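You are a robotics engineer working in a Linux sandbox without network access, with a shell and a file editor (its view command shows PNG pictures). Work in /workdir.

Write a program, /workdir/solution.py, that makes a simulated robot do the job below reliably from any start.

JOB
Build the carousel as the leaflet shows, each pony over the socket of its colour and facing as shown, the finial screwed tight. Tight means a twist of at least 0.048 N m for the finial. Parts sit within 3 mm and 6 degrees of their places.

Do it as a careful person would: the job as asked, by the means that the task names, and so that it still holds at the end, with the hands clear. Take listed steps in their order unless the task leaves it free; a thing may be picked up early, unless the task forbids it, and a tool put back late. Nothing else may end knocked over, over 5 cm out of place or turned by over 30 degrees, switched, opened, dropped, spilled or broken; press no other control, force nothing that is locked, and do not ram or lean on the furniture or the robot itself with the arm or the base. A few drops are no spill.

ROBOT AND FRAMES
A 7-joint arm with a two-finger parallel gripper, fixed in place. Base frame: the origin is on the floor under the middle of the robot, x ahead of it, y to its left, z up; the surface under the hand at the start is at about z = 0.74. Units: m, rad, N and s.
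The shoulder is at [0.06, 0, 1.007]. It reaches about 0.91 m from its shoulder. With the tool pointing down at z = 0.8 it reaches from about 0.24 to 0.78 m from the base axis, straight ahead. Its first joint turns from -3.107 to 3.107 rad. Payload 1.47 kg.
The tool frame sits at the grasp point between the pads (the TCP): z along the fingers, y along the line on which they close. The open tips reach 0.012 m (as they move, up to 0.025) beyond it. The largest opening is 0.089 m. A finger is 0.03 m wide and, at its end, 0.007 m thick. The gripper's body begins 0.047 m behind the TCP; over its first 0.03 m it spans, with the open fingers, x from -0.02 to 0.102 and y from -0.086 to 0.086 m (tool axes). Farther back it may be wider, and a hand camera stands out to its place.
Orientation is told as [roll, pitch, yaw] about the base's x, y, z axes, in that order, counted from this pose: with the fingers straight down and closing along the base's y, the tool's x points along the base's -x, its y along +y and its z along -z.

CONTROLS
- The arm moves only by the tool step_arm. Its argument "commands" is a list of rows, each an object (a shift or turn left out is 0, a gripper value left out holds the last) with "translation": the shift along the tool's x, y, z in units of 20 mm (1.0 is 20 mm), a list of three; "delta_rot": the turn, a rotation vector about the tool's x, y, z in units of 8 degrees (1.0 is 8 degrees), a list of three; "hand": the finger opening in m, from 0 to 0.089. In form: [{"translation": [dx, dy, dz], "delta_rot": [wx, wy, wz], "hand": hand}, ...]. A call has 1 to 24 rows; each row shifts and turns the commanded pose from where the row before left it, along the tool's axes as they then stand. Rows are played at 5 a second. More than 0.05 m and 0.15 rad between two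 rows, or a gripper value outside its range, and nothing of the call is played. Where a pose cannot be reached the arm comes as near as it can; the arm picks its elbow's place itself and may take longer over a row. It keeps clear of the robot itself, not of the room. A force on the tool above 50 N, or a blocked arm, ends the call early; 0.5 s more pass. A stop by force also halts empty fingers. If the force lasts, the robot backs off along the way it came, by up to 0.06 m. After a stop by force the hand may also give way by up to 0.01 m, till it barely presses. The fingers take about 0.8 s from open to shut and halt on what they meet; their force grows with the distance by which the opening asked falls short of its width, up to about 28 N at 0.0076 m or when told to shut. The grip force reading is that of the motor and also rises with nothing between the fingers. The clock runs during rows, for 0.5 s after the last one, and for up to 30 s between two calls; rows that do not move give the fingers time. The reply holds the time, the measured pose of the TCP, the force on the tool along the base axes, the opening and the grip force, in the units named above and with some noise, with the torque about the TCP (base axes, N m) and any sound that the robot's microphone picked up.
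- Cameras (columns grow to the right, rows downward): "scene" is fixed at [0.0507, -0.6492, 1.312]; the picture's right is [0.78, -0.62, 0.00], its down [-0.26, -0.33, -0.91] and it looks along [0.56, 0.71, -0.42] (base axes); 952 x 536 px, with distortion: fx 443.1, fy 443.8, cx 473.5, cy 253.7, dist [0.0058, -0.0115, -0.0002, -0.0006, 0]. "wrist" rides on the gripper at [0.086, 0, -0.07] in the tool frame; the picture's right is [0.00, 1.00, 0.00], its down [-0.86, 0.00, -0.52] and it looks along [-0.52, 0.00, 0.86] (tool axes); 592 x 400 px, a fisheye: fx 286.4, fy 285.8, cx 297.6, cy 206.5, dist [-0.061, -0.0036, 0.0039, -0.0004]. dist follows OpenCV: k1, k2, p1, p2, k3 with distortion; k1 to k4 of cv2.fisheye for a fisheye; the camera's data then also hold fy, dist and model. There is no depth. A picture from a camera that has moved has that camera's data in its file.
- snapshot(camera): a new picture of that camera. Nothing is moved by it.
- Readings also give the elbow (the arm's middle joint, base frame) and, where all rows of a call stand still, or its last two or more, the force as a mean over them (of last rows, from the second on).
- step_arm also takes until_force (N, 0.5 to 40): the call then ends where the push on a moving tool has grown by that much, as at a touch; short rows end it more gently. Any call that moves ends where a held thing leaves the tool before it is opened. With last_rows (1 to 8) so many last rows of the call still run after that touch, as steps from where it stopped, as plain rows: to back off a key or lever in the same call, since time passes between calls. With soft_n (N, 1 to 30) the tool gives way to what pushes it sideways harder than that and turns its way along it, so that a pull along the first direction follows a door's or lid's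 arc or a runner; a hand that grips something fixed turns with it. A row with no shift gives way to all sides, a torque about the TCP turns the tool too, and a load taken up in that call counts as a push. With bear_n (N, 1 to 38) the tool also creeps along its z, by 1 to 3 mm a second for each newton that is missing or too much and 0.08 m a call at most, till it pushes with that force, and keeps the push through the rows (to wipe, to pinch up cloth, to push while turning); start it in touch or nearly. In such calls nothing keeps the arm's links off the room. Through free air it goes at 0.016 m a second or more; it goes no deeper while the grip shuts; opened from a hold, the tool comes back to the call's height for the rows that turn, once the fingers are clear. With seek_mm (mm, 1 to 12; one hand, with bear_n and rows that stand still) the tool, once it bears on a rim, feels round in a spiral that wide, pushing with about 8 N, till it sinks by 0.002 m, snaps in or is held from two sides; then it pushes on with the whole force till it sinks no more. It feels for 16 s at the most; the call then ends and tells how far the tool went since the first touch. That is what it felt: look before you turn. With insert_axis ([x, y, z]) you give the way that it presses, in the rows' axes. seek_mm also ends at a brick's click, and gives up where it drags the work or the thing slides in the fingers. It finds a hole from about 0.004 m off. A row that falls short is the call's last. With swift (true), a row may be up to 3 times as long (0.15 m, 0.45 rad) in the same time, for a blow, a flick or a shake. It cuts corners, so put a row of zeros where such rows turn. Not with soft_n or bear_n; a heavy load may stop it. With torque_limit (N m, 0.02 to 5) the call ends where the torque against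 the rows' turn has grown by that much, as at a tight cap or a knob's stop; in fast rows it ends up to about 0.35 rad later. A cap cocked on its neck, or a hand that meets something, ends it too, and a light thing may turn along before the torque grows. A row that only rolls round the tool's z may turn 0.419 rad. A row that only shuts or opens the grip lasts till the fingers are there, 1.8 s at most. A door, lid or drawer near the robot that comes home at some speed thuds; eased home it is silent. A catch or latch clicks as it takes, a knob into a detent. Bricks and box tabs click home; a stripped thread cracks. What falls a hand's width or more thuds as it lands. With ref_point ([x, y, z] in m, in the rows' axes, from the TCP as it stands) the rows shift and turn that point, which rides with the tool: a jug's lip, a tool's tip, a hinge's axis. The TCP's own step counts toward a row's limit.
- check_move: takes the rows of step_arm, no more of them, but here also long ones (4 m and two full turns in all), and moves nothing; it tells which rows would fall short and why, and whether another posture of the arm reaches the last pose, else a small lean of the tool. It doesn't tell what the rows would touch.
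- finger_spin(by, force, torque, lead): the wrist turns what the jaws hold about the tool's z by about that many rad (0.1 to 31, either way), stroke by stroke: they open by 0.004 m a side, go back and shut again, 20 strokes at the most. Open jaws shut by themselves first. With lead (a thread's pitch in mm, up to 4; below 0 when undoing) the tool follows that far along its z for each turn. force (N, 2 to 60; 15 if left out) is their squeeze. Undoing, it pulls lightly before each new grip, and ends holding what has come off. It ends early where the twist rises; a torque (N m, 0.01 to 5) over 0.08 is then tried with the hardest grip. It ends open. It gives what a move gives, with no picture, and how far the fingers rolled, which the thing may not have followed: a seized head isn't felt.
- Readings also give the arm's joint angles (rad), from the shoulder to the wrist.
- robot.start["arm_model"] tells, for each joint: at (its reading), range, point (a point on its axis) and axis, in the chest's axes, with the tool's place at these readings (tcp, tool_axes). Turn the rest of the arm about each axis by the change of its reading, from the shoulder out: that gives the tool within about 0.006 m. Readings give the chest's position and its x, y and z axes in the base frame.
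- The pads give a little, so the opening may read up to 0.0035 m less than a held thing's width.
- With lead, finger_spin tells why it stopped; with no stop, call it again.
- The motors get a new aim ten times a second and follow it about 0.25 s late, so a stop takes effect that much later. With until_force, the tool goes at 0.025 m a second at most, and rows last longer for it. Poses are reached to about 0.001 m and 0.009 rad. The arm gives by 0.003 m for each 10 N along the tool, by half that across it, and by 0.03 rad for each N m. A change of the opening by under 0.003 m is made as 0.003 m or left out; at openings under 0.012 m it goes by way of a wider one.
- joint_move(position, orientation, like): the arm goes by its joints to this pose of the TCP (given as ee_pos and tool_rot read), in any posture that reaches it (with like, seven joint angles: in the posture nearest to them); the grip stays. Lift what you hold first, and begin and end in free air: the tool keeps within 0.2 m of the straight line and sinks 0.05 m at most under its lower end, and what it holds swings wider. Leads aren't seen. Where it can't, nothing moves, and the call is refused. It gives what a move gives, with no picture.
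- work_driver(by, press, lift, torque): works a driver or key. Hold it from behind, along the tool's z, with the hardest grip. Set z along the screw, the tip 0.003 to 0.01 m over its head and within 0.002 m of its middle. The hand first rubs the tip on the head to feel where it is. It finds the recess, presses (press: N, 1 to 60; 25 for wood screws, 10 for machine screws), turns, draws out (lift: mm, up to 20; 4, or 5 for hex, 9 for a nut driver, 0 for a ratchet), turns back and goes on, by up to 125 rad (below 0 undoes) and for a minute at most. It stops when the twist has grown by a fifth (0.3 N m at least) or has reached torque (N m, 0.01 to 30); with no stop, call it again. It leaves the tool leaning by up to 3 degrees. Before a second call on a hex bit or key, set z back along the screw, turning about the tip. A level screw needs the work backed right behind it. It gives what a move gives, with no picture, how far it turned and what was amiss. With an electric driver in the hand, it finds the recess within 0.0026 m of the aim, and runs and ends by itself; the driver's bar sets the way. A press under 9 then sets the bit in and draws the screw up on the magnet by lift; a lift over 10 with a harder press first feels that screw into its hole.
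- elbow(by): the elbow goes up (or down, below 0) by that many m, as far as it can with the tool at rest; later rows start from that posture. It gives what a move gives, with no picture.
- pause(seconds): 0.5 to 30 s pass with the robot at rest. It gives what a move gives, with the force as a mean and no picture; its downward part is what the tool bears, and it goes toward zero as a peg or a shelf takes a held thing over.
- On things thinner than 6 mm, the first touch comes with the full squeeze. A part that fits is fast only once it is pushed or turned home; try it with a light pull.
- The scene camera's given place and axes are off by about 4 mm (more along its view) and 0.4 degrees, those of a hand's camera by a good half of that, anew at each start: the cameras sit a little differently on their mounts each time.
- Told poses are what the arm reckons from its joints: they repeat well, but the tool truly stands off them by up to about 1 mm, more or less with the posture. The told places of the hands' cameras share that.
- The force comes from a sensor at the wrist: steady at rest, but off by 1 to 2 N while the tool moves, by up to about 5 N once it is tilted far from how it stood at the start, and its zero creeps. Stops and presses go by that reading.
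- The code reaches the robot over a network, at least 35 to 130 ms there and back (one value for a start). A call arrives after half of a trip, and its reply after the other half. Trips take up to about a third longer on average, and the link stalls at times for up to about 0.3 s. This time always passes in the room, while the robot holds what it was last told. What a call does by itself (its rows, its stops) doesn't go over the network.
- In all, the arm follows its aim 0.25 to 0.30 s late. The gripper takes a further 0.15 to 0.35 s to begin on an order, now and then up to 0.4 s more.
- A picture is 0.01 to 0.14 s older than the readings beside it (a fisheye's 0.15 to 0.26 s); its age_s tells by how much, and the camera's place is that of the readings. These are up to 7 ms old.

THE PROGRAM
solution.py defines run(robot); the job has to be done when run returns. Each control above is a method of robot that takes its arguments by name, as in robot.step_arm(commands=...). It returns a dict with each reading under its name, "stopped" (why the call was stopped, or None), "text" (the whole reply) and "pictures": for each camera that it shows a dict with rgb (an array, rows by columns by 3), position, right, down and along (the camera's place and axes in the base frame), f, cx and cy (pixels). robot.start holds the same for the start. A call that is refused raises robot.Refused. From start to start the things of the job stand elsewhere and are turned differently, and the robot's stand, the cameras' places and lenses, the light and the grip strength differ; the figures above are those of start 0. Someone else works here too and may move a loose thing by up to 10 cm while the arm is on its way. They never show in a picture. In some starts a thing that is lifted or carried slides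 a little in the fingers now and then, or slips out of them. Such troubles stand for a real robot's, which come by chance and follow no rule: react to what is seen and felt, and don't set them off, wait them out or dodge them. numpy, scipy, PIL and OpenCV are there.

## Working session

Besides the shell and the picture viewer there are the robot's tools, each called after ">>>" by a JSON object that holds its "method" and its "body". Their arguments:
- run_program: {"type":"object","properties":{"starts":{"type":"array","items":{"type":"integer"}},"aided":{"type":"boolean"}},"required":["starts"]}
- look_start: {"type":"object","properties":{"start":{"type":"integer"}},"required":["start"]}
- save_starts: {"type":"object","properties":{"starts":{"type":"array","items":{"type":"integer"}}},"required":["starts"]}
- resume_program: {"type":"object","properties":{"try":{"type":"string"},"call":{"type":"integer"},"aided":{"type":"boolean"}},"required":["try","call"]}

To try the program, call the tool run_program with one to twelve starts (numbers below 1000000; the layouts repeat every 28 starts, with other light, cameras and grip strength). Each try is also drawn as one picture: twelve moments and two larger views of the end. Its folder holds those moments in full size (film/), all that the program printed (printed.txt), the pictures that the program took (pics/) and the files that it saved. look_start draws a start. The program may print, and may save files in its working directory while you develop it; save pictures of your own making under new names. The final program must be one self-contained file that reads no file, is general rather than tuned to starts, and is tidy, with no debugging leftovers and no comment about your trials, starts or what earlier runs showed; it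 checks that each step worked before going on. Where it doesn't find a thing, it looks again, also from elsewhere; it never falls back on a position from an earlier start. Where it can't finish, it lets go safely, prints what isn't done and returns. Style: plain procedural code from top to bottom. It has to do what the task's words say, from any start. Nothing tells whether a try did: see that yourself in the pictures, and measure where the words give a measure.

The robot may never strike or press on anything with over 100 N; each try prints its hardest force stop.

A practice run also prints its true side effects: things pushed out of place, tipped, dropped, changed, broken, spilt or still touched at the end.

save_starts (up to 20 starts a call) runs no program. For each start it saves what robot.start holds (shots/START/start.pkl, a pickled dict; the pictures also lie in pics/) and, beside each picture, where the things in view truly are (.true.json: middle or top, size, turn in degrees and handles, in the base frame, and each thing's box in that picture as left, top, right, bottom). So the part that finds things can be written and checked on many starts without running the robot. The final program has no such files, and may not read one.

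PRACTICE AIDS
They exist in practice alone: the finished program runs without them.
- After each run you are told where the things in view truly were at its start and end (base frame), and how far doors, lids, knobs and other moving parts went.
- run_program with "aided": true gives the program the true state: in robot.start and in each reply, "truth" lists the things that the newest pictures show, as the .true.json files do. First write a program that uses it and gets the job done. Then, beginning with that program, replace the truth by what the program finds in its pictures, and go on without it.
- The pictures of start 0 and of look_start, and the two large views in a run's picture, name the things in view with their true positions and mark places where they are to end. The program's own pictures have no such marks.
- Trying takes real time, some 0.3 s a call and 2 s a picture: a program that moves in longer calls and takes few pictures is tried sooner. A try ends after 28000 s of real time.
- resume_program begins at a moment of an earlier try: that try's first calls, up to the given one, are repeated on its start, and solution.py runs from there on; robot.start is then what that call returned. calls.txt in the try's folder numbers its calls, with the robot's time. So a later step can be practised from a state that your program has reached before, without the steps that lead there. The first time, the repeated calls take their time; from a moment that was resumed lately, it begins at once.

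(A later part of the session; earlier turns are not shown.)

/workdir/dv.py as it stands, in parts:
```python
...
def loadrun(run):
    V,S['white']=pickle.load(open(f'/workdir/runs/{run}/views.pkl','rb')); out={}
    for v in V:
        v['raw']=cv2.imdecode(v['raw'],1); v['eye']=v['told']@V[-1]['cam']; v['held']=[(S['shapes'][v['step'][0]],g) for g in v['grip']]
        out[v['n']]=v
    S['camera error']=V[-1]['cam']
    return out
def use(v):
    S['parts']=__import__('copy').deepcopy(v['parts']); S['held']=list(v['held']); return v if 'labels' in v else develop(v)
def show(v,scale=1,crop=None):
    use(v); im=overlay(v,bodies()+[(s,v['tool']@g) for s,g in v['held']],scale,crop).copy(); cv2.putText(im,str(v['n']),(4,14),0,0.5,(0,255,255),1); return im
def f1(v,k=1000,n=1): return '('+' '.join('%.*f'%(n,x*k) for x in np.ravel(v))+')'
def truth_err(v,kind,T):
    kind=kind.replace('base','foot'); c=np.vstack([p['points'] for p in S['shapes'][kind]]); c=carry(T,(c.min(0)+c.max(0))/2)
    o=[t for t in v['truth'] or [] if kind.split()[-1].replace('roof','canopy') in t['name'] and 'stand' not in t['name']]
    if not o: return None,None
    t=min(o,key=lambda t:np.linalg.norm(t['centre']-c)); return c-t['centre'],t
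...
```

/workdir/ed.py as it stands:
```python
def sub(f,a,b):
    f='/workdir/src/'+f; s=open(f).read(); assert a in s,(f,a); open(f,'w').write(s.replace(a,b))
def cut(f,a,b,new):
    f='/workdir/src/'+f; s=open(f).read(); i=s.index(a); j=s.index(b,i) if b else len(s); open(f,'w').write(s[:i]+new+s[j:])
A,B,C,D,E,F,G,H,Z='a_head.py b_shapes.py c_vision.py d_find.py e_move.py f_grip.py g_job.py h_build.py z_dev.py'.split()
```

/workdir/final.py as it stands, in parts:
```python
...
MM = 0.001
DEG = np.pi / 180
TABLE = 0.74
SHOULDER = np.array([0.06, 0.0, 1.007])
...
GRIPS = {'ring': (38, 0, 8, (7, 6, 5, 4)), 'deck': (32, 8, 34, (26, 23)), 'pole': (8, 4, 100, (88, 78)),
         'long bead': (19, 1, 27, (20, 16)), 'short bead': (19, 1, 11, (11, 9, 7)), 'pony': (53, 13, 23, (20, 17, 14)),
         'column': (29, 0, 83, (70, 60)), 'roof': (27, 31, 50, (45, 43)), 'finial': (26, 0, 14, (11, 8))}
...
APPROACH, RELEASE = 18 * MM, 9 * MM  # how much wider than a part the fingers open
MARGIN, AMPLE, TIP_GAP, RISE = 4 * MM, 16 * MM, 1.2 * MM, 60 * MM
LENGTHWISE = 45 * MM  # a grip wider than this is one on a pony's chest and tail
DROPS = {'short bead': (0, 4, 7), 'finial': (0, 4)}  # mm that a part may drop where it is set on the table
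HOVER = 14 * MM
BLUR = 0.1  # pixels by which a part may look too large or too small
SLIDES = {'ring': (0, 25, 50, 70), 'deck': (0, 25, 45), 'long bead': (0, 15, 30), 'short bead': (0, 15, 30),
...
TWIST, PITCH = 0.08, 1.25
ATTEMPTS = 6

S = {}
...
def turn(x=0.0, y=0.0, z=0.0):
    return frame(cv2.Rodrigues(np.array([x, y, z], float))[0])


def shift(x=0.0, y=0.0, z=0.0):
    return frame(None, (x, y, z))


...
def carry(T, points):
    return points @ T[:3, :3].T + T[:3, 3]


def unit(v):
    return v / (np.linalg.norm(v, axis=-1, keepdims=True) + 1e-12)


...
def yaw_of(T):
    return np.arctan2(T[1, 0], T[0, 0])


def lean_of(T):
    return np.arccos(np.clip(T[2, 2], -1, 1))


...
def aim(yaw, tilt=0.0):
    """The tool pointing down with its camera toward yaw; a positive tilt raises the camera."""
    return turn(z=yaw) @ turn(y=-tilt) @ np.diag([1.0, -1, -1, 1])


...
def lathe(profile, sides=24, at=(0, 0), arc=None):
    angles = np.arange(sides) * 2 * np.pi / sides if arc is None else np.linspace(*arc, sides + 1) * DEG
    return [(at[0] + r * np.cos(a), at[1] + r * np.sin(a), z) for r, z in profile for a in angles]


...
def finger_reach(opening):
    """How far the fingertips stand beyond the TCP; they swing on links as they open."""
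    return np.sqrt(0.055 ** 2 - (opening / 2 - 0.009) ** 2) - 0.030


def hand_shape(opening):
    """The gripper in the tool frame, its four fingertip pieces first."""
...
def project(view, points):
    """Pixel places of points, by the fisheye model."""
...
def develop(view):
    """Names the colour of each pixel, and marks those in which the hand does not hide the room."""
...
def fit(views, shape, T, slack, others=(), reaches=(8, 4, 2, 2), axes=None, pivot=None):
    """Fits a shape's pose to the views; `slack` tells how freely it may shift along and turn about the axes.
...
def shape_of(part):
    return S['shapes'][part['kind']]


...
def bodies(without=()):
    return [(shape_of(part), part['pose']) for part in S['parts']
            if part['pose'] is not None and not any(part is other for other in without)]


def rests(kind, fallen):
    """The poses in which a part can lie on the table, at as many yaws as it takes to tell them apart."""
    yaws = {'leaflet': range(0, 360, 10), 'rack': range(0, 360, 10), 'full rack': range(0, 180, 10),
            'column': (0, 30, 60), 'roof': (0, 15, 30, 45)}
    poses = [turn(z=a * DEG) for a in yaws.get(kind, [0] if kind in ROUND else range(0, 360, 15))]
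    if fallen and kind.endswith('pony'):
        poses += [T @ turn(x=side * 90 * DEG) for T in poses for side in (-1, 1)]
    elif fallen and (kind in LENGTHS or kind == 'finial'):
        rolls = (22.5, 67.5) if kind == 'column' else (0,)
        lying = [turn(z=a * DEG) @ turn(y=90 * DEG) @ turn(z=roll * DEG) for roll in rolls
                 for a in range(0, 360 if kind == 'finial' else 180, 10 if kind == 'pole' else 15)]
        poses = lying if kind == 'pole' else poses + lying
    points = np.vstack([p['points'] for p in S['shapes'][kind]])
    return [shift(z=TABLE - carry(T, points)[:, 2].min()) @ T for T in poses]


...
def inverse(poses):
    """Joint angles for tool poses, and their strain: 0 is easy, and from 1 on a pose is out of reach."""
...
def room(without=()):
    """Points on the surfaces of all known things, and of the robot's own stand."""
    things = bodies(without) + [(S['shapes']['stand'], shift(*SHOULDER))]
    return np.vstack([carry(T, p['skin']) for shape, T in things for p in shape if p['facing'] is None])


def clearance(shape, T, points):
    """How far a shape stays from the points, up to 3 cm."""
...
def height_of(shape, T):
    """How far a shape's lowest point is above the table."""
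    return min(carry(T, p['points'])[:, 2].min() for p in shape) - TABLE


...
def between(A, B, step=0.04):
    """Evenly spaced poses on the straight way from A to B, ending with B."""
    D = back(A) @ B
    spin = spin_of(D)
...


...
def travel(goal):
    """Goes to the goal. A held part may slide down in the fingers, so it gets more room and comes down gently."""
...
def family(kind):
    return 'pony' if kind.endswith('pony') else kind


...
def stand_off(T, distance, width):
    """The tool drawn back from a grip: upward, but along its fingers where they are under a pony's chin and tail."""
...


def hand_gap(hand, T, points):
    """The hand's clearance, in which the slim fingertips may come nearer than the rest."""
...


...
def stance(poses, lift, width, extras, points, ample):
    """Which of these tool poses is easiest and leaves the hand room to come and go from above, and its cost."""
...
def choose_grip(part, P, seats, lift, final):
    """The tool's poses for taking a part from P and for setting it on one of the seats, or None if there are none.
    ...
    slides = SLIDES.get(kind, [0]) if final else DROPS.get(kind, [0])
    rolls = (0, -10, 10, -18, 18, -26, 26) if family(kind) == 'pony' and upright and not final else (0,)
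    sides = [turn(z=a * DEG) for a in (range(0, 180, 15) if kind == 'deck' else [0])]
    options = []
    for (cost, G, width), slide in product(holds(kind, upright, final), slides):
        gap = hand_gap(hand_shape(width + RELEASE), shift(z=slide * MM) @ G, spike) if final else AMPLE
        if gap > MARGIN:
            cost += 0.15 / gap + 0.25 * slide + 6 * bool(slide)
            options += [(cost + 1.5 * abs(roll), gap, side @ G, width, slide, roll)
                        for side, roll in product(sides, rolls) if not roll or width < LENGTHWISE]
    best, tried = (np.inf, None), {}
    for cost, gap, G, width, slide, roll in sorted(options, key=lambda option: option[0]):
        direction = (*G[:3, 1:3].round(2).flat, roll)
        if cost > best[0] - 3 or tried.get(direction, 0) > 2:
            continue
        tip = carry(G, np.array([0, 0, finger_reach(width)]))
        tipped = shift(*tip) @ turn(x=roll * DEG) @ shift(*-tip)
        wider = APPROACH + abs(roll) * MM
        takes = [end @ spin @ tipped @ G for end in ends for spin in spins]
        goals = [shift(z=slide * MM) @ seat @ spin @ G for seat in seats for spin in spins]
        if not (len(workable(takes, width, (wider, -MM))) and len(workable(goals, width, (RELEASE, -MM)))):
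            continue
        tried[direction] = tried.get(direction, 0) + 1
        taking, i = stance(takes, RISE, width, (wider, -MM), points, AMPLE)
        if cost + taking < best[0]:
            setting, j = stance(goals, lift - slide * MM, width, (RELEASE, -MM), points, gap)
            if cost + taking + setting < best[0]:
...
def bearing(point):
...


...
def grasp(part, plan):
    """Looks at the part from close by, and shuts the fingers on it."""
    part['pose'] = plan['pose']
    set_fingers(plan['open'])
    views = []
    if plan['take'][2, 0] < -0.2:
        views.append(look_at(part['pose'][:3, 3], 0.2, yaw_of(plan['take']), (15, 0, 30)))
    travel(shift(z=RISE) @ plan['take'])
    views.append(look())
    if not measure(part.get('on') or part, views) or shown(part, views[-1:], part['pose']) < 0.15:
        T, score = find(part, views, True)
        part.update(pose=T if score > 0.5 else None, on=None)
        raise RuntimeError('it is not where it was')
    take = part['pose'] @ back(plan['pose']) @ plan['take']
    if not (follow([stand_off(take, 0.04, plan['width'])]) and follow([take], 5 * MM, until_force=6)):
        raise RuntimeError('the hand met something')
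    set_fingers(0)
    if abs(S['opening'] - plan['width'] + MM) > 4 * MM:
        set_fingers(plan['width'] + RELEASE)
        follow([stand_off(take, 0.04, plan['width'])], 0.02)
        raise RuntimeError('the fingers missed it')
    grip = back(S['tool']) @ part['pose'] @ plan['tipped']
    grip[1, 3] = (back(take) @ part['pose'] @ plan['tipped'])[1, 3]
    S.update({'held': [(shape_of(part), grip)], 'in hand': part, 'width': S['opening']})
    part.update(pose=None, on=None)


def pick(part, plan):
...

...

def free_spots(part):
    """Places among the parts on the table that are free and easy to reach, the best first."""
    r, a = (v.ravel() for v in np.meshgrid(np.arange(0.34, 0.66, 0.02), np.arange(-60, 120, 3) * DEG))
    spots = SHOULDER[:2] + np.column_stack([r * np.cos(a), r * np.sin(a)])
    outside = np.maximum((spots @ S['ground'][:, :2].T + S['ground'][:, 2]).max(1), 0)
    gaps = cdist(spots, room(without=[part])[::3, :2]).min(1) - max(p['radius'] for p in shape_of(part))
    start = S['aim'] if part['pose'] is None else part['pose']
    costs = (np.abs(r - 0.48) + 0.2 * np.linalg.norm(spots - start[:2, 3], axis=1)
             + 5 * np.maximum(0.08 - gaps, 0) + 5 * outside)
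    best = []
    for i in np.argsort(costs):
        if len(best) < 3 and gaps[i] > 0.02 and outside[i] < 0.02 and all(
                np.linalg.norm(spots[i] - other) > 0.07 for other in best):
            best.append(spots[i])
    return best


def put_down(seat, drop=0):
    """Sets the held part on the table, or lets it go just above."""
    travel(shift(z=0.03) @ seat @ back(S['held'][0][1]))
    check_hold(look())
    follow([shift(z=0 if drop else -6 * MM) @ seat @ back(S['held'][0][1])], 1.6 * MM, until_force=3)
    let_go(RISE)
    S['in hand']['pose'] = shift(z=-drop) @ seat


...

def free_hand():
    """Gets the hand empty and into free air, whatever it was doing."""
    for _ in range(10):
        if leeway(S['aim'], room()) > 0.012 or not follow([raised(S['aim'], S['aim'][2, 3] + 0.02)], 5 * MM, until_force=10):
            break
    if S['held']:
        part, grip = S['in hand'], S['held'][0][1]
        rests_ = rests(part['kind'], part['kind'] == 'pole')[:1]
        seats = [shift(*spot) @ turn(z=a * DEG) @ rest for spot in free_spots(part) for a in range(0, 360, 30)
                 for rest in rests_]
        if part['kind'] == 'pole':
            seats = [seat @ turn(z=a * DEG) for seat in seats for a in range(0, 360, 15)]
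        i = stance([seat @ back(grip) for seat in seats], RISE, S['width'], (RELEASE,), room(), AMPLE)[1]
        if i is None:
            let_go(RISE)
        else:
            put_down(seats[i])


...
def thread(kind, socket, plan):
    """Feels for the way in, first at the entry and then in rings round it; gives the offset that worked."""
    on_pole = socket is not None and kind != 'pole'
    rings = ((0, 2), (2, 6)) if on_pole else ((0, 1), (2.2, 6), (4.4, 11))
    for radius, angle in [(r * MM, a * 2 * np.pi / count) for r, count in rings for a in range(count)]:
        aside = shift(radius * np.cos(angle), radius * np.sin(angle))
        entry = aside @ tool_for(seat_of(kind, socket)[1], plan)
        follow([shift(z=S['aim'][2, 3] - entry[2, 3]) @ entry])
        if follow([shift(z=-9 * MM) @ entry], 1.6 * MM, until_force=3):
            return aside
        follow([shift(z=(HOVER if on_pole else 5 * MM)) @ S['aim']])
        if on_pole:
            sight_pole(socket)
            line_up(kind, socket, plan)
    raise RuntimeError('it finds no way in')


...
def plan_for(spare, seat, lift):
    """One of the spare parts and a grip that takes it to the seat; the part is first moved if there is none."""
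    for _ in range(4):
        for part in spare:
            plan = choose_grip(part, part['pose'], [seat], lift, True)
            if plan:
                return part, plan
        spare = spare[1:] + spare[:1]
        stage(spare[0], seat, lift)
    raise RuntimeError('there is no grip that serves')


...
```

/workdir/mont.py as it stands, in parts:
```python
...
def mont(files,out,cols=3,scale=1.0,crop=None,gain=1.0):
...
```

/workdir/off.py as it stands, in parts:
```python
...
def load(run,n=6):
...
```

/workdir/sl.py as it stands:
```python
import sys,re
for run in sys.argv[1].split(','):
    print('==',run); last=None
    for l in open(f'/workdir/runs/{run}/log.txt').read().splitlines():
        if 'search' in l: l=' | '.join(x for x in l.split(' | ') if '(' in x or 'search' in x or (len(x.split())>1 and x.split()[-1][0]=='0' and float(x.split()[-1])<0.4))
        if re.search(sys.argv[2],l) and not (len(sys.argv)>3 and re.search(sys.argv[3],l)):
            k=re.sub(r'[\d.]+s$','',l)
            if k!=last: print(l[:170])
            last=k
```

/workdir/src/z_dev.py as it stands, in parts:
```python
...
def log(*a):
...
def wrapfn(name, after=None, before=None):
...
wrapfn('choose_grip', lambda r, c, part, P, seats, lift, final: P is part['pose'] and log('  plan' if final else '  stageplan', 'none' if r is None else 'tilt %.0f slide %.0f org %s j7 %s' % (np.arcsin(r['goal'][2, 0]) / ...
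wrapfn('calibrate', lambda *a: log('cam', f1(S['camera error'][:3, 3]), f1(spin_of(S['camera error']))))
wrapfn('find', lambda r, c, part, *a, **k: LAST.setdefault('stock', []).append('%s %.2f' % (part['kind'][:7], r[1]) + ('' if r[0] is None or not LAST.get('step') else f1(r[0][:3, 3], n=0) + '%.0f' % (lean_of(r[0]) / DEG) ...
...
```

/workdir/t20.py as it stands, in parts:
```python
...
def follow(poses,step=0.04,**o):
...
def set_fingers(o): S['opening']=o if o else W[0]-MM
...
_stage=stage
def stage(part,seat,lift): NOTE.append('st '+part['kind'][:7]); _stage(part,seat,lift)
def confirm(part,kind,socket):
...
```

>>> {"method": "run_program", "body": {"starts": [3,5,11,22], "aided": true}}

```text
start 3: the program ran to its end; ended at 756 s after 403 calls; force stops 0; side effects: none; picture: runs/015_start3/film.png
truly, at the start (base frame, m): carousel foot middle [0.469, 0.335, 0.84], turned -49.0 degrees; bearing ring middle [0.32, 0.4, 0.744], turned -174.0 degrees; carousel deck middle [0.394, 0.572, 0.757], turned -35.0 degrees; carousel pole middle [0.629, 0.229, 0.797], turned -32.0 degrees; short bead middle [0.809, 0.22, 0.746], turned -136.0 degrees; wooden pony middle [0.871, 0.133, 0.768], turned 101.0 degrees; carousel pole middle [0.666, 0.205, 0.797], turned -32.0 degrees; long bead middle [0.618, 0.294, 0.754], turned -121.0 degrees; wooden pony middle [0.759, 0.061, 0.768], turned 172.0 degrees; carousel pole middle [0.703, 0.182, 0.797], turned -32.0 degrees; short bead middle [0.708, 0.367, 0.746], turned -79.0 degrees; wooden pony middle [0.574, 0.038, 0.768], turned 51.0 degrees; carousel pole middle [0.74, 0.158, 0.797], turned -32.0 degrees; long bead middle [0.562, 0.154, 0.754], turned -75.0 degrees; wooden pony middle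 [0.378, 0.203, 0.768], turned -105.0 degrees; striped column middle [0.205, 0.666, 0.781], turned -162.0 degrees
truly, at the end (base frame, m): carousel foot middle [0.469, 0.335, 0.84], turned -49.0 degrees; carousel deck middle [0.468, 0.336, 0.783], turned -97.0 degrees; carousel pole middle [0.524, 0.328, 0.827], turned -38.0 degrees; short bead middle [0.809, 0.22, 0.746], turned -136.0 degrees; wooden pony middle [0.871, 0.133, 0.768], turned 101.0 degrees; carousel pole middle [0.461, 0.28, 0.827], turned 52.0 degrees; long bead middle [0.618, 0.294, 0.754], turned -121.0 degrees; wooden pony middle [0.759, 0.061, 0.768], turned 172.0 degrees; carousel pole middle [0.393, 0.228, 0.744], turned 178.0 degrees; short bead middle [0.708, 0.367, 0.746], turned -79.0 degrees; wooden pony middle [0.574, 0.038, 0.768], turned 51.0 degrees; carousel pole middle [0.413, 0.342, 0.827], turned -22.0 degrees; long bead middle [0.562, 0.154, 0.754], turned -75.0 degrees; wooden pony middle [0.376, 0.203, 0.768], turned -98.0 degrees; striped column middle [0.205, 0.666, 0.781], turned -162.0 degrees; striped canopy middle [0.101, 0.517, 0.765], turned -50.0 degrees
pole: dropped on purpose
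pole: there is no way to take it
pole: there is no way to take it
pole: there is no way to take it
pole: there is no way to take it
pole: there is no way to take it
pole: there is no way to take it
Not mounted: pole, long bead, short bead, long bead, short bead, purple pony, pink pony, green pony, yellow pony, column, roof, finial

start 5: the program ran to its end; ended at 1188 s after 696 calls; force stops 0; side effects: none; picture: runs/015_start5/film.png
truly, at the start (base frame, m): carousel foot middle [0.43, 0.362, 0.84], turned -43.0 degrees; bearing ring middle [0.411, 0.131, 0.744], turned -87.0 degrees; carousel deck middle [0.377, 0.588, 0.757], turned -54.0 degrees; carousel pole middle [0.573, 0.471, 0.797], turned -43.0 degrees; short bead middle [0.638, 0.037, 0.746], turned -127.0 degrees; wooden pony middle [0.457, 0.206, 0.768], turned -159.0 degrees; carousel pole middle [0.606, 0.441, 0.797], turned -43.0 degrees; long bead middle [0.53, 0.279, 0.754], turned -63.0 degrees; wooden pony middle [0.711, 0.158, 0.768], turned -5.0 degrees; carousel pole middle [0.638, 0.412, 0.797], turned -43.0 degrees; short bead middle [0.504, 0.144, 0.746], turned -147.0 degrees; wooden pony middle [0.289, 0.421, 0.768], turned 93.0 degrees; carousel pole middle [0.67, 0.382, 0.797], turned -43.0 degrees; long bead middle [0.567, 0.021, 0.754], turned -152.0 degrees; wooden pony middle [0.543, 0.24, 0.768], turned -135.0 degrees; striped column middle [0.213, 0.728, 0.781], turned 71.0 degrees
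truly, at the end (base frame, m): carousel foot middle [0.428, 0.361, 0.84], turned -43.0 degrees; carousel deck middle [0.428, 0.361, 0.783], turned -101.0 degrees; carousel pole middle [0.484, 0.35, 0.827], turned 35.0 degrees; short bead middle [0.638, 0.037, 0.746], turned -127.0 degrees; wooden pony middle [0.457, 0.206, 0.768], turned -159.0 degrees; carousel pole middle [0.502, 0.61, 0.744], turned 55.0 degrees; long bead middle [0.536, 0.273, 0.754], turned -72.0 degrees; wooden pony middle [0.711, 0.158, 0.768], turned -5.0 degrees; carousel pole middle [0.373, 0.372, 0.827], turned -101.0 degrees; short bead middle [0.504, 0.144, 0.746], turned -147.0 degrees; wooden pony middle [0.289, 0.421, 0.768], turned 93.0 degrees; carousel pole middle [0.418, 0.306, 0.827], turned 23.0 degrees; long bead middle [0.567, 0.021, 0.754], turned -152.0 degrees; wooden pony middle [0.543, 0.24, 0.768], turned -135.0 degrees; striped column middle [0.213, 0.728, 0.781], turned 71.0 degrees; striped canopy middle [0.122, 0.533, 0.765], turned -29.0 degrees
ring: the fingers missed it
pole: dropped on purpose
pole: dropped on purpose
pole: dropped on purpose
pole: it is nowhere to be seen
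pole: it is nowhere to be seen
pole: it is nowhere to be seen
pole: it is nowhere to be seen
pole: it is nowhere to be seen
Not mounted: pole, long bead, short bead, long bead, short bead, purple pony, pink pony, green pony, yellow pony, column, roof, finial

start 11: the program ran to its end; ended at 1623 s after 898 calls; force stops 0; side effects: none; picture: runs/015_start11/film.png
truly, at the start (base frame, m): carousel foot middle [0.357, 0.424, 0.84], turned -41.0 degrees; bearing ring middle [0.155, 0.349, 0.744], turned 168.0 degrees; carousel deck middle [0.199, 0.595, 0.757], turned -47.0 degrees; carousel pole middle [0.508, 0.31, 0.797], turned -41.0 degrees; short bead middle [0.429, 0.29, 0.746], turned -8.0 degrees; wooden pony middle [0.717, 0.27, 0.768], turned -167.0 degrees; carousel pole middle [0.542, 0.281, 0.797], turned -41.0 degrees; long bead middle [0.488, 0.236, 0.754], turned 26.0 degrees; wooden pony middle [0.393, 0.156, 0.768], turned 44.0 degrees; carousel pole middle [0.575, 0.252, 0.797], turned -41.0 degrees; short bead middle [0.395, 0.214, 0.746], turned -89.0 degrees; wooden pony middle [0.313, 0.241, 0.768], turned 79.0 degrees; carousel pole middle [0.608, 0.224, 0.797], turned -41.0 degrees; long bead middle [0.54, 0.18, 0.754], turned -137.0 degrees; wooden pony middle [0.622, 0.148, 0.768], turned -120.0 degrees; striped column middle [0.032, 0.776, 0.781], turned -46.0 degrees
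truly, at the end (base frame, m): carousel foot middle [0.359, 0.423, 0.84], turned -41.0 degrees; carousel deck middle [0.359, 0.424, 0.783], turned 96.0 degrees; carousel pole middle [0.365, 0.368, 0.827], turned 146.0 degrees; short bead middle [0.353, 0.479, 0.793], turned 100.0 degrees; wooden pony middle [0.717, 0.27, 0.768], turned -167.0 degrees; carousel pole middle [0.303, 0.418, 0.827], turned -10.0 degrees; long bead middle [0.364, 0.218, 0.749], turned -138.0 degrees; wooden pony middle [0.393, 0.155, 0.768], turned 42.0 degrees; carousel pole middle [0.352, 0.478, 0.827], turned 36.0 degrees; short bead middle [0.395, 0.214, 0.746], turned -89.0 degrees; wooden pony middle [0.333, 0.203, 0.756], turned -81.0 degrees; carousel pole middle [0.415, 0.43, 0.827], turned 63.0 degrees; long bead middle [0.414, 0.429, 0.801], turned 165.0 degrees; wooden pony middle [0.622, 0.148, 0.768], turned -120.0 degrees; striped column middle [0.032, 0.776, 0.781], turned -46.0 degrees; striped canopy middle [0.019, 0.606, 0.765], turned -52.0 degrees
deck: it finds no way in
pole: dropped on purpose
pole: dropped on purpose
long bead: dropped on purpose
long bead: the hand met something
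short bead: dropped on purpose
long bead: dropped on purpose
long bead: there is no way to take it
long bead: there is no way to take it
long bead: there is no way to take it
long bead: there is no way to take it
long bead: there is no way to take it
Not mounted: long bead, short bead, purple pony, pink pony, green pony, yellow pony, column, roof, finial

start 22: the program ran to its end; ended at 3118 s after 1852 calls; force stops 0; side effects: none; picture: runs/015_start22/film.png
truly, at the start (base frame, m): carousel foot middle [0.417, 0.072, 0.84], turned -177.0 degrees; bearing ring middle [0.421, -0.135, 0.744], turned 119.0 degrees; carousel deck middle [0.609, 0.313, 0.757], turned -175.0 degrees; carousel pole middle [0.642, -0.126, 0.797], turned -93.0 degrees; short bead middle [0.377, -0.259, 0.746], turned 86.0 degrees; wooden pony middle [0.539, -0.103, 0.768], turned -106.0 degrees; carousel pole middle [0.64, -0.17, 0.797], turned -93.0 degrees; long bead middle [0.693, -0.076, 0.754], turned -43.0 degrees; wooden pony middle [0.5, -0.257, 0.768], turned -61.0 degrees; carousel pole middle [0.637, -0.214, 0.797], turned -93.0 degrees; short bead middle [0.584, -0.08, 0.746], turned 87.0 degrees; wooden pony middle [0.641, 0.147, 0.768], turned 164.0 degrees; carousel pole middle [0.635, -0.257, 0.797], turned -93.0 degrees; long bead middle [0.552, 0.01, 0.754], turned 33.0 degrees; wooden pony middle [0.539, -0.381, 0.768], turned 147.0 degrees; striped column middle [0.66, 0.439, 0.781], turned 148.0 degrees
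truly, at the end (base frame, m): carousel foot middle [0.371, 0.026, 0.84], turned -173.0 degrees; carousel deck middle [0.371, 0.026, 0.783], turned 42.0 degrees; carousel pole middle [0.329, -0.011, 0.827], turned -127.0 degrees; short bead middle [0.412, 0.063, 0.793], turned 146.0 degrees; wooden pony middle [0.503, -0.117, 0.768], turned 131.0 degrees; carousel pole middle [0.334, 0.068, 0.827], turned -90.0 degrees; long bead middle [0.334, 0.068, 0.801], turned -56.0 degrees; wooden pony middle [0.5, -0.257, 0.768], turned -60.0 degrees; carousel pole middle [0.413, 0.063, 0.827], turned -15.0 degrees; short bead middle [0.329, -0.011, 0.793], turned 93.0 degrees; wooden pony middle [0.641, 0.147, 0.768], turned 164.0 degrees; carousel pole middle [0.407, -0.017, 0.827], turned -53.0 degrees; long bead middle [0.408, -0.016, 0.801], turned -132.0 degrees; wooden pony middle [0.409, -0.015, 0.829], turned 41.0 degrees; striped column middle [0.66, 0.439, 0.781], turned 148.0 degrees; striped canopy middle [0.411, 0.531, 0.765], turned 73.0 degrees
ring: the carousel is not where it was
deck: it slipped from the fingers
deck: it slipped from the fingers
deck: it slipped from the fingers
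deck: it finds no way in
pole: dropped on purpose
pole: the hand met something
pole: the hand met something
pole: the hand met something
pole: the hand met something
pole: dropped on purpose
pole: it slipped from the fingers
long bead: dropped on purpose
short bead: dropped on purpose
long bead: it has slid in the fingers
short bead: dropped on purpose
short bead: it slipped from the fingers
purple pony: dropped on purpose
pink pony: it slipped from the fingers
pink pony: there is no grip that serves
pink pony: there is no grip that serves
pink pony: there is no grip that serves
pink pony: there is no grip that serves
pink pony: there is no grip that serves
Not mounted: pink pony, green pony, yellow pony, column, roof, finial
```

```bash
cd /workdir && python3 sl.py 015_start22 'STEP|DROP|search|plan|!!!|hold|step .* at|SOUND|measure (de|ba|fo)' 'purpose|confirm' | sed -n '3,44p' | sed 's/stopped in row//; s/| rack[^|]*//' | cut -c1-150
```

```text
  #55 measure deck True 0.89 827 d (-0.5 0.0 -0.1) 0.1 err(-0.7 -0.4 -0.1) tilt 0/0.0
  #55 measure foot True 0.99 468 d (0.1 0.4 0.0) 0.0 err(-1.2 0.1 0.6) tilt 0/0.0
STEP ring None #55 t=95 real=59
  plan tilt -40 slide 0 org (13 0 25) j7 (0.4 0.2) 4.0s
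  #76 hold 0.72/0.72 89 d (0.3 -0.1 0.4) (-0.0 0.1 -0.0) w 37.7 err(-0.4 0.2 -0.5) tilt 0/0.2
!!! #76 ring the carousel is not where it was
STEP ring None #76 t=136 real=89
  #81 hold 0.68/0.68 88 d (-0.0 -0.1 -0.0) (-0.0 0.1 0.0) w 37.7 err(-0.7 -1.0 -0.8) tilt 0/0.0
  #82 step 23 3 at (406 343 768) e (-0.1 -0.1 5.5) F (0.3 -1.5 0.3) w 37.7   22: the force on the tool changed by as much as was asked; the commanded 
  #109 search ~foot 0.14 | foot 0.93(370 26 740)0 
STEP ring None #109 t=194 real=126
  plan tilt -40 slide 0 org (13 -0 25) j7 (0.0 -0.2) 3.3s
  #128 hold 0.33/0.33 90 d (-0.0 -0.0 -0.0) (-0.0 -0.0 0.0) w 37.7 err(0.3 -0.4 0.3) tilt 0/0.1
  #128 measure foot True 1.00 51 d (0.1 -0.3 0.0) 0.0 err(-2.5 -0.2 0.5) tilt 0/0.0
  #130 step 15 3 at (378 29 961) e (0.6 0.0 1.0) F (1.0 -1.8 0.2) w 37.7   15: the force o
  #142 measure foot True 0.93 118 d (-0.1 -0.1 -0.0) -0.0 err(-1.6 -0.3 0.5) tilt 0/0.0
STEP deck None #142 t=255 real=168
  plan tilt -40 slide 0 org (15 0 34) j7 (-1.1 0.1) 3.0s
  #151 measure deck True 0.85 584 d (-0.1 0.1 0.3) 0.1 err(-0.3 -0.4 0.3) tilt 0/0.0
  #156 step 1  at (600 320 837) e (-0.4 0.7 1.2) F (0.0 0.4 0.1) w 22.1   1: the held thing left the tool; the commanded pose is now the measured one
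!!! #156 deck it slipped from the fingers
STEP deck None #156 t=280 real=185
  #182 search ~foot 0.64 | foot 0.66(370 26 740)0 | deck 0.83(608 313 740)0
STEP deck None #182 t=320 real=209
  plan tilt -40 slide 0 org (15 0 34) j7 (-1.1 0.1) 2.0s
  #192 measure deck True 0.84 583 d (-0.3 0.3 0.2) 0.0 err(-0.9 -0.2 0.2) tilt 0/0.0
  #198 step 24  at (590 248 1050) e (208.9 223.1 -10.7) F (0.1 -0.2 0.1) w 0.0   11: the held th
  #198 SOUND heard: thud
!!! #198 deck it slipped from the fingers
STEP deck None #198 t=355 real=232
  #224 search ~foot 0.64 | foot 0.65(371 26 740)0 | deck 0.83(606 273 740)0
STEP deck None #224 t=395 real=257
  plan tilt -40 slide 0 org (15 -0 34) j7 (-1.0 0.1) 1.9s
  #234 measure deck True 0.83 584 d (-0.2 0.2 0.3) 0.1 err(-0.5 -0.1 0.3) tilt 0/0.0
  #240 step 24  at (588 230 1028) e (205.8 205.0 -7.7) F (0.3 0.0 0.2) w 0.0   10: the held th
  #240 SOUND heard: thud
!!! #240 deck it slipped from the fingers
STEP deck None #240 t=431 real=279
  #266 search ~foot 0.65 | foot 0.66(371 26 740)0 | deck 0.83(598 258 740)0
STEP deck None #266 t=471 real=305
  plan tilt -40 slide 0 org (15 0 34) j7 (-0.9 0.1) 2.2s
  #276 measure deck True 0.83 587 d (-0.4 0.4 0.3) -0.0 err(-0.8 0.4 0.3) tilt 0/0.0
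```

```bash
cd /workdir && python3 sl.py 015_start11 'STEP|plan|!!!|hold|step .* at|SOUND|measure (de|ba|fo)' 'purpose|confirm' | sed -n '9,24p' | sed 's/stopped in row//; s/| rack[^|]*//' | cut -c1-150; python3 sl.py 015_start5 'STEP|plan|!!!|hold|step .* at|SOUND|measure (ri)' | head -6| cut -c1-150; python3 sl.py 015_start5,015_start3 'DROP|search' | cut -c1-150 | head -14
```

```text
  #88 measure foot True 0.98 118 d (1.5 0.2 -0.0) 0.0 err(-0.1 0.5 0.6) tilt 0/0.0
STEP deck None #88 t=154 real=109
  plan tilt -40 slide 0 org (17 0 33) j7 (0.9 -0.7) 3.4s
  #99 measure deck True 0.68 594 d (-0.0 -0.1 0.4) -0.0 err(0.0 0.2 0.4) tilt 0/0.0
  #110 hold 0.24/0.24 377 d (-0.2 0.2 -0.1) (-4.6 0.9 -5.2) w 30.4 err(-0.8 2.2 0.9) tilt 1/1.0
  #110 measure foot True 0.98 50 d (0.4 -0.3 0.1) -0.0 err(0.4 0.2 0.7) tilt 0/0.0
  #112 step 15 3 at (355 432 979) e (0.2 -0.4 9.5) F (0.0 0.4 0.1) w 30.4   11: the force o
  #115 step 10 3 at (357 433 979) e (-0.0 0.3 9.6) F (-0.3 0.4 -0.3) w 30.4   6: the force on
  #118 step 10 3 at (355 435 978) e (-0.3 0.2 8.8) F (0.4 0.4 -1.7) w 30.4   7: the force on
  #121 step 9 3 at (353 435 970) e (-0.0 0.3 0.6) F (-0.6 0.8 -1.8) w 30.4   9: the force on
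  #124 step 4 3 at (352 434 971) e (0.1 1.0 1.8) F (0.3 1.9 -0.4) w 30.4   4: the force on
  #127 step 5 3 at (354 430 972) e (0.3 -0.4 2.7) F (0.2 2.1 -0.1) w 30.4   5: the force on
  #130 step 5 3 at (356 430 972) e (0.2 -0.1 3.3) F (-1.1 1.3 -1.5) w 30.4   5: the force on
  #133 step 6 3 at (358 432 972) e (-0.6 -0.1 3.3) F (-1.3 1.5 -1.1) w 30.4   6: the force on
  #136 step 6 3 at (358 434 972) e (-0.0 -0.9 3.0) F (-0.9 1.4 -1.8) w 30.4   6: the force on
  #139 step 6 3 at (356 436 971) e (-0.2 -0.4 2.2) F (-1.3 -0.8 -0.9) w 30.4   6: the force on
== 015_start5
STEP ring None #54 t=92 real=63
  plan tilt -40 slide 0 org (13 0 25) j7 (0.3 0.6) 4.6s
  #65 measure ring True 0.91 183 d (0.1 0.3 -0.0) 0.0 err(0.3 -0.4 0.0) tilt 0/0.0
!!! #70 ring the fingers missed it
STEP ring None #70 t=124 real=84
== 015_start5
  #25 search foot 0.92
  #95 search ~foot 0.93 | foot 0.96(430 362 740)0 | rack 0.80(622 426 740)0 | ~ring 0.00 | ring 0.64(387 224 740)0
  DROP at (561 401 965)
  #199 search ~base 0.71 | base 0.71(429 360 740)0 | rack 0.80(622 426 740)0 | pole 0.71(534 416 744)90
  DROP at (522 370 876)
  #300 search ~base 0.65 | base 0.65(429 360 740)0 | rack 0.79(622 426 740)0 | pole 0.63(508 268 744)90
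  DROP at (370 461 797)
  #426 search ~base 0.63 | base 0.63(429 360 740)0 | rack 0.95(621 426 740)0 | pole 0.00 | pole 0.00 | pole 0.00
  #480 search ~base 0.64 | base 0.63(429 360 740)0 | rack 0.94(621 426 740)0 | pole 0.00 | pole 0.00 | pole 0.00
  #534 search ~base 0.62 | base 0.62(429 360 740)0 | rack 0.94(621 426 740)0 | pole 0.15(441 651 744)90 | pole 0.15(441 651 744)90 | pole 0.00
  #588 search ~base 0.63 | base 0.62(429 360 740)0 | rack 0.94(621 426 740)0 | pole 0.00 | pole 0.00 | pole 0.00
  #642 search ~base 0.63 | base 0.62(429 360 740)0 | rack 0.94(621 426 740)0 | pole 0.00 | pole 0.00 | pole 0.00
  #696 search ~base 0.63 | base 0.62(429 360 740)0 | rack 0.94(621 426 740)0 | pole 0.00 | pole 0.00 | pole 0.00
```

```bash
cd /workdir && cat > t23.py <<'E'
exec(open('dv.py').read())
ims=[]
def best(run,lo,hi,p,r=60,k=1):
    V=loadrun(run); c=[V[n] for n in V if lo<=n<=hi]
    c.sort(key=lambda v:np.linalg.norm(project(v,np.array(p))-(296,170))+500*np.linalg.norm(v['eye'][:3,3]-p))
    for v in c[:k]:
        u=np.clip(project(v,np.array(p)).astype(int),r,(592-r,400-r)); im=show(v,240/(2*r),None); s=240/(2*r)
        ims.append(cv2.resize(im[int((u[1]-r)*s):int((u[1]+r)*s),int((u[0]-r)*s):int((u[0]+r)*s)],(240,240)))
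best('015_start3',380,403,(0.393,0.228,0.744)); best('015_start5',640,696,(0.502,0.61,0.744),90,2); best('015_start11',870,898,(0.364,0.218,0.749))
best('015_start11',110,110,(0.355,0.432,0.95),190)
mont(ims,'v/a.png',5)
E
python3 t23.py;  python3 sl.py 015_start22 'DROP|search|plan t|!!!|hold|step .* at|measure po' 'purpose|confirm' | awk '/DROP/{c++} c==1' | sed 's/stopped in row//; s/| rack[^|]*//; s/~base.*| pole/pole/' | cut -c1-130 | head -16
```

```text
  DROP at (530 -46 905)
  #490 search pole 0.46(535 22 744)90
  plan tilt -40 slide 0 org (40 -0 81) j7 (-2.5 -0.3) 1.1s
  #496 measure pole True 0.56 120 d (-0.1 -0.3 -0.0) 0.0 err(-1.3 1.1 -0.0) tilt 90/90.0
  #498 step 9 6 at (537 38 767) e (0.3 0.6 1.8) F (1.5 -0.7 3.5) w 25.5   9: the force on
!!! #498 pole the hand met something
  #524 search ~base 0.62 | base 0.61(370 25 740)0 
  plan tilt -40 slide 0 org (40 -0 81) j7 (-2.5 -0.3) 0.8s
  #530 measure pole True 0.64 120 d (1.9 -2.2 -0.0) -1.0 err(-1.3 1.5 -0.0) tilt 90/90.0
  #532 step 9 6 at (537 38 767) e (0.1 -0.0 1.7) F (1.7 -0.5 3.2) w 25.5   9: the force on
!!! #532 pole the hand met something
  #558 search ~base 0.61 | base 0.60(370 26 740)0 
  plan tilt -40 slide 0 org (40 0 81) j7 (-2.5 -0.3) 0.8s
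  #564 measure pole True 0.55 120 d (2.9 -2.3 -0.0) -1.9 err(-1.6 1.3 -0.0) tilt 90/90.0
  #566 step 9 6 at (536 37 767) e (-0.4 0.1 1.8) F (2.0 -0.1 3.6) w 25.5   9: the force on
!!! #566 pole the hand met something
```

View /workdir/v/a.png

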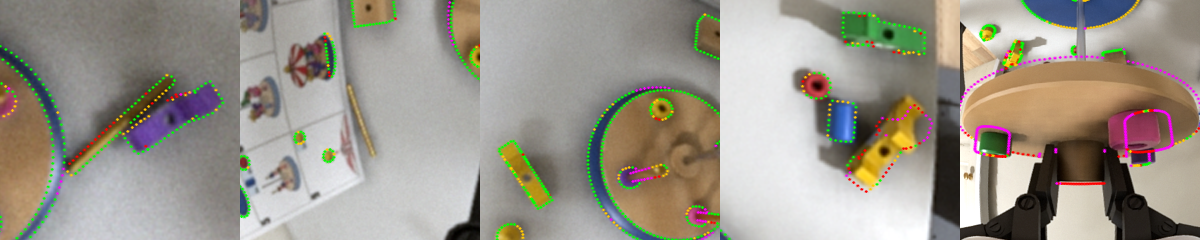

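```bash
cd /workdir && cat > e6.py <<'E'
from ed import *
sub(D,"        poses += [T @ turn(x=side * 90 * DEG) for T in poses for side in (-1, 1)]\n",
      "        poses += [T @ turn(x * DEG, y * DEG) for T in poses for x, y in ((-90, 0), (90, 0), (0, 72), (0, -150))]\n")
sub(H,"""    if not (follow([stand_off(take, 0.04, plan['width'])]) and follow([take], 5 * MM, until_force=6)):
        raise RuntimeError('the hand met something')
""","""    if follow([stand_off(take, 0.04, plan['width'])]) and not follow([take], 5 * MM, until_force=6):
        follow([shift(z=0.7 * MM) @ S['aim']])
    if np.linalg.norm(S['aim'][:3, 3] - take[:3, 3]) > 3.5 * MM:
        raise RuntimeError('the hand met something')
""")
sub(H,"""        if follow([shift(z=-9 * MM) @ entry], 1.6 * MM, until_force=3):
            return aside
""","""        follow([shift(z=-9 * MM) @ entry], 1.6 * MM, until_force=3)
        if S['aim'][2, 3] < entry[2, 3] - 5.5 * MM:
            return aside
""")
sub(F,"""            options += [(cost + 1.5 * abs(roll), gap, side @ G, width, slide, roll)
                        for side, roll in product(sides, rolls) if not roll or width < LENGTHWISE]
""","""            options += [(cost + 1.5 * abs(roll) + 25 * (wider < APPROACH), gap, side @ G, width, slide, roll,
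                         wider + abs(roll) * MM)
                        for side, roll, wider in product(sides, rolls, (APPROACH, RELEASE))
                        if not roll or (width < LENGTHWISE and wider == APPROACH)]
""")
sub(F,"for cost, gap, G, width, slide, roll in sorted","for cost, gap, G, width, slide, roll, wider in sorted")
sub(F,"flat, roll)","flat, roll, wider)")
sub(F,"        wider = APPROACH + abs(roll) * MM\n","")
cut(H,"def free_spots(","def put_down",'''def awkward(part, spots):
    """How badly a part would lie at these spots: too near or far, close to other things, or near the table's edge."""
    gaps = cdist(spots, room(without=[part])[::3, :2]).min(1) - max(p['radius'] for p in shape_of(part))
    outside = (spots @ S['ground'][:, :2].T + S['ground'][:, 2]).max(1)
    reach = np.abs(np.linalg.norm(spots - SHOULDER[:2], axis=1) - 0.48)
    costs = reach + 5 * (np.maximum(0.08 - gaps, 0) + np.maximum(outside, 0) + np.maximum(reach - 0.17, 0))
    return costs, (gaps > 0.02) & (outside < 0.02)


def free_spots(part):
    """Places among the parts on the table that are free and easy to reach, the best first."""
    r, a = (v.ravel() for v in np.meshgrid(np.arange(0.34, 0.66, 0.02), np.arange(-60, 120, 3) * DEG))
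    spots = SHOULDER[:2] + np.column_stack([r * np.cos(a), r * np.sin(a)])
    costs, free = awkward(part, spots)
    start = S['aim'] if part['pose'] is None else part['pose']
    best = []
    for i in np.argsort(costs + 0.2 * np.linalg.norm(spots - start[:2, 3], axis=1)):
        if len(best) < 3 and free[i] and all(np.linalg.norm(spots[i] - other) > 0.07 for other in best):
            best.append(spots[i])
    return best


''')
cut(H,"def stage(","def free_hand",'''def on_its_back(part):
    return family(part['kind']) == 'pony' and lean_of(part['pose']) > 120 * DEG


def stage(part, seat, lift):
    """Moves a part to a free place: upright if it can be, else laid ready for the next move. False if it can't."""
    def standing(spot, yaws):
        return [shift(*spot, TABLE) @ turn(z=yaw_of(seat) + bearing(spot) - bearing(seat[:3, 3]) + a * DEG) for a in yaws]

    def onward(T):
        if part['kind'] == 'pole':
            return choose_grip(part, T, [seat], lift, True)
        return choose_grip(part, T, standing(T[:2, 3], around), RISE, False)

    P, spots, around = part['pose'], free_spots(part), range(0, 360, 30)
    choices = [standing(spot, yaws) for yaws in ((0, -25, 25), around) for spot in spots if part['kind'] != 'pole']
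    if lean_of(P) > 20 * DEG and not on_its_back(part):
        lying = shift(-P[0, 3], -P[1, 3], -height_of(shape_of(part), P)) @ P
        laid = ([shift(*spot) @ turn(z=a * DEG) @ lying for a in around] for spot in spots)
        laid = [seats for seats in laid if choose_grip(part, P, seats, RISE, False)]
        choices = chain(choices, ([T] for seats in laid for T in seats if onward(T)), laid)
    for seats in choices:
        plan = choose_grip(part, P, seats, RISE, False)
        if plan:
            pick(part, plan)
            put_down(plan['rest'], plan['slide'])
            return True
    return False


def strokes(part):
    """Where the fingertips could start to push the part into the open, and which way; the best first."""
    shape, P, points = shape_of(part), part['pose'], room(without=[part])
    skin = np.vstack([carry(P, p['skin']) for p in shape])
    middle, low = skin.mean(0), skin[:, 2].min()
    height = low + (24 if on_its_back(part) else 3) * MM
    found = []
    for way in lathe([(1, 0)], 24):
        way, across = np.array(way), np.cross((0, 0, 1), way)
        if min(clearance(shape, shift(*way * STROKE * t) @ P, points) for t in (0.2, 0.45, 0.7, 1)) < -MM:
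            continue
        cost = awkward(part, (middle + way * STROKE)[None, :2])[0][0] - on_its_back(part) * abs(way @ P[:3, 1])
        along, aside = (skin - middle) @ way, (skin - middle) @ across
        for offset in (0, 0.7 * aside.min(), 0.7 * aside.max()):
            start = middle + offset * across + (along[np.abs(aside - offset) < 18 * MM].min() - 14 * MM) * way
            found.append((cost + 3 * abs(offset), (*start[:2], height), way))
    return [stroke[1:] for stroke in sorted(found, key=lambda stroke: stroke[0])]


def rake(part):
    """Pushes a part with the shut fingertips to where it can be gripped. False if there is no room for that."""
    points, others = room(), room(without=[part])
    for start, way in strokes(part):
        poses = [shift(*start) @ aim(yaw * DEG, tilt * DEG) @ shift(13 * MM * np.sign(tilt), 0, -finger_reach(0))
                 for yaw in range(0, 360, 20) for tilt in (0, 20, 40, -20)]
        poses = [T for T in poses if abs(T[:3, 1] @ way) > 0.5 or T[:3, 2] @ way < -0.3]
        i = stance(poses, RISE, 0, (0,), points, AMPLE)[1]
        stroke = [] if i is None else between(poses[i], shift(*way * (STROKE + 7 * MM)) @ poses[i], 0.01)
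        if stroke and inverse(stroke)[1].max() < 1 and all(hand_gap(hand_shape(0), T, others) > MARGIN for T in stroke):
            set_fingers(0)
            travel(shift(z=RISE) @ poses[i])
            follow([poses[i]], 5 * MM, until_force=5)
            follow([shift(*way * (STROKE + 7 * MM)) @ S['aim']], 3 * MM, until_force=5)
            follow([shift(*-way * 4 * MM) @ S['aim'], shift(*-way * 4 * MM + (0, 0, RISE)) @ S['aim']], 0.02)
            part['pose'] = None
            return True
    return False


def make_room(part, seat):
    """Gets a part that can't be gripped into the open, or else takes its nearest loose neighbour away."""
    if rake(part):
        raise RuntimeError('it had to be pushed into the open')
    skin = np.vstack([carry(part['pose'], p['skin']) for p in shape_of(part)])
    loose = [(clearance(shape_of(other), other['pose'], skin), i) for i, other in enumerate(S['parts'])
             if other is not part and other['pose'] is not None and not other.get('on') and family(other['kind']) in GRIPS]
    if not any(stage(S['parts'][i], seat, RISE) for gap, i in sorted(loose) if gap < 0.03):
        raise RuntimeError('there is no way to take it')


''')
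sub(H,"        stage(spare[0], seat, lift)\n","        if not stage(spare[0], seat, lift):\n            make_room(spare[0], seat)\n")
sub(A,"HOVER = 14 * MM\n","HOVER, STROKE = 14 * MM, 55 * MM\n")
sub(A,"ATTEMPTS = 6","ATTEMPTS = 10")
sub(Z,"wrapfn('calibrate'","wrapfn('rake', lambda r, c, part: log('  #%d rake' % S['robot'].n, part['kind'], r, f1(c[:3, 3], n=0), f1(S['aim'][:3, 3], n=0)), lambda part: part['pose'])\nwrapfn('calibrate'")
E
python3 e6.py; sed -i 's/; _stage(part,seat,lift)/; return _stage(part,seat,lift)/' t20.py
cat > t24.py <<'E'
exec(open('dv.py').read())
import itertools
R=[]
for run in sorted(os.listdir('runs')):
    if run[:3] in ('012','013','015'):
        V,white=pickle.load(open(f'runs/{run}/views.pkl','rb'))
        for v in V:
            if v['grip'] and v['step'][0]=='deck' and v['tool'][2,3]>0.9:
                S['white']=white; v['raw']=cv2.imdecode(v['raw'],1); v['eye']=v['told']@v['cam']; v['held']=[(S['shapes']['deck'],v['grip'][0])]; R.append((run,develop(v))); break
pickle.dump(R,open('deckviews.pkl','wb'))
for run,v in R:
    use(v); T=v['tool']@v['grip'][0]; shape=S['shapes']['deck']; out='%s none %s t%s'%(run[4:],f1(truth_err(v,'deck',T)[0]),truth_err(v,'deck',T)[1]['tilt'])
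    across=unit(np.cross(v['tool'][:3,1],T[:3,2])); axes=np.column_stack([across,np.cross(T[:3,2],across),T[:3,2]]); pads=carry(v['tool'],np.array([0,0,0.015]))
    for slack,re in (([.2*MM,.2*MM,MM,.002,.02,.1],(8,4,2,2)),([MM,.3*MM,MM,.004,.02,.1],(14,8,4,2,2)),([MM,MM,MM,.02,.02,.1],(14,8,4,2,2))):
        F,sh,n=fit([v],shape,T,slack,bodies(),re,axes,pads); out+=' | %.2f %s %.1f'%(sh,f1(truth_err(v,'deck',F)[0]),lean_of(F)/DEG)
    print(out)
E
python3 t24.py
```

```text
start0 none (0.1 0.6 5.8) t2 | 0.14 (0.2 0.3 2.1) 0.3 | 0.54 (0.6 0.1 0.4) 2.0 | 0.56 (0.6 -0.1 0.4) 2.0
start16 none (-1.0 2.0 0.0) t0 | 0.54 (-1.2 1.8 0.2) 0.2 | 0.52 (-1.2 1.8 0.3) 0.2 | 0.53 (-1.2 1.8 0.2) 0.2
start2 none (1.1 -0.2 0.0) t1 | 0.34 (1.0 -0.6 -0.4) 1.0 | 0.39 (1.0 -0.8 -0.6) 1.1 | 0.36 (1.0 -0.8 -0.9) 1.1
start9 none (0.2 -0.1 0.2) t0 | 0.35 (0.4 -0.7 0.1) 0.4 | 0.43 (1.0 -1.1 0.4) 0.2 | 0.42 (0.8 -1.2 0.4) 0.2
start0 none (0.9 0.4 0.7) t0 | 0.35 (0.7 0.6 0.5) 0.1 | 0.49 (0.3 0.4 0.7) 0.4 | 0.49 (0.3 0.4 0.7) 0.4
start11 none (2.8 -0.4 0.2) t1 | 0.28 (2.6 -0.9 -1.1) 1.8 | 0.38 (0.6 -0.1 -0.8) 0.4 | 0.39 (0.5 -0.0 -0.8) 0.5
start2 none (0.5 -0.8 4.3) t0 | 0.52 (0.5 -1.1 0.4) 0.6 | 0.49 (0.7 -1.3 0.3) 0.7 | 0.47 (0.7 -1.4 0.3) 0.7
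start3 none (0.3 0.6 0.4) t0 | 0.53 (0.1 0.6 0.0) 0.2 | 0.53 (0.1 0.6 0.0) 0.2 | 0.53 (0.2 0.6 -0.0) 0.2
start5 none (-0.3 -0.1 0.9) t0 | 0.39 (-0.2 0.0 1.1) 0.4 | 0.40 (-0.2 0.2 1.2) 0.4 | 0.39 (-0.2 0.2 1.2) 0.4
start9 none (-0.7 1.7 0.2) t0 | 0.38 (-0.5 1.2 -0.4) 0.4 | 0.49 (-0.3 0.7 -0.6) 0.2 | 0.49 (-0.4 0.7 -0.6) 0.2
start11 none (-1.2 2.4 0.7) t1 | 0.24 (-0.8 2.2 0.9) 1.0 | 0.56 (0.7 -0.2 0.5) 0.6 | 0.55 (0.7 -0.2 0.5) 0.6
start22 none (1.6 -0.7 0.7) t0 | 0.38 (0.8 -0.4 1.3) 0.1 | 0.42 (-0.3 -0.3 0.9) 0.5 | 0.41 (-0.2 -0.2 1.0) 0.5
start3 none (-0.1 0.3 1.0) t0 | 0.36 (-0.1 0.3 -0.0) 0.2 | 0.53 (-0.1 0.5 0.3) 0.3 | 0.51 (-0.1 0.5 0.4) 0.4
start5 none (-0.1 0.2 0.2) t0 | 0.47 (0.6 0.2 0.4) 0.6 | 0.52 (0.8 0.2 0.3) 0.6 | 0.47 (0.9 0.2 0.3) 0.7
```

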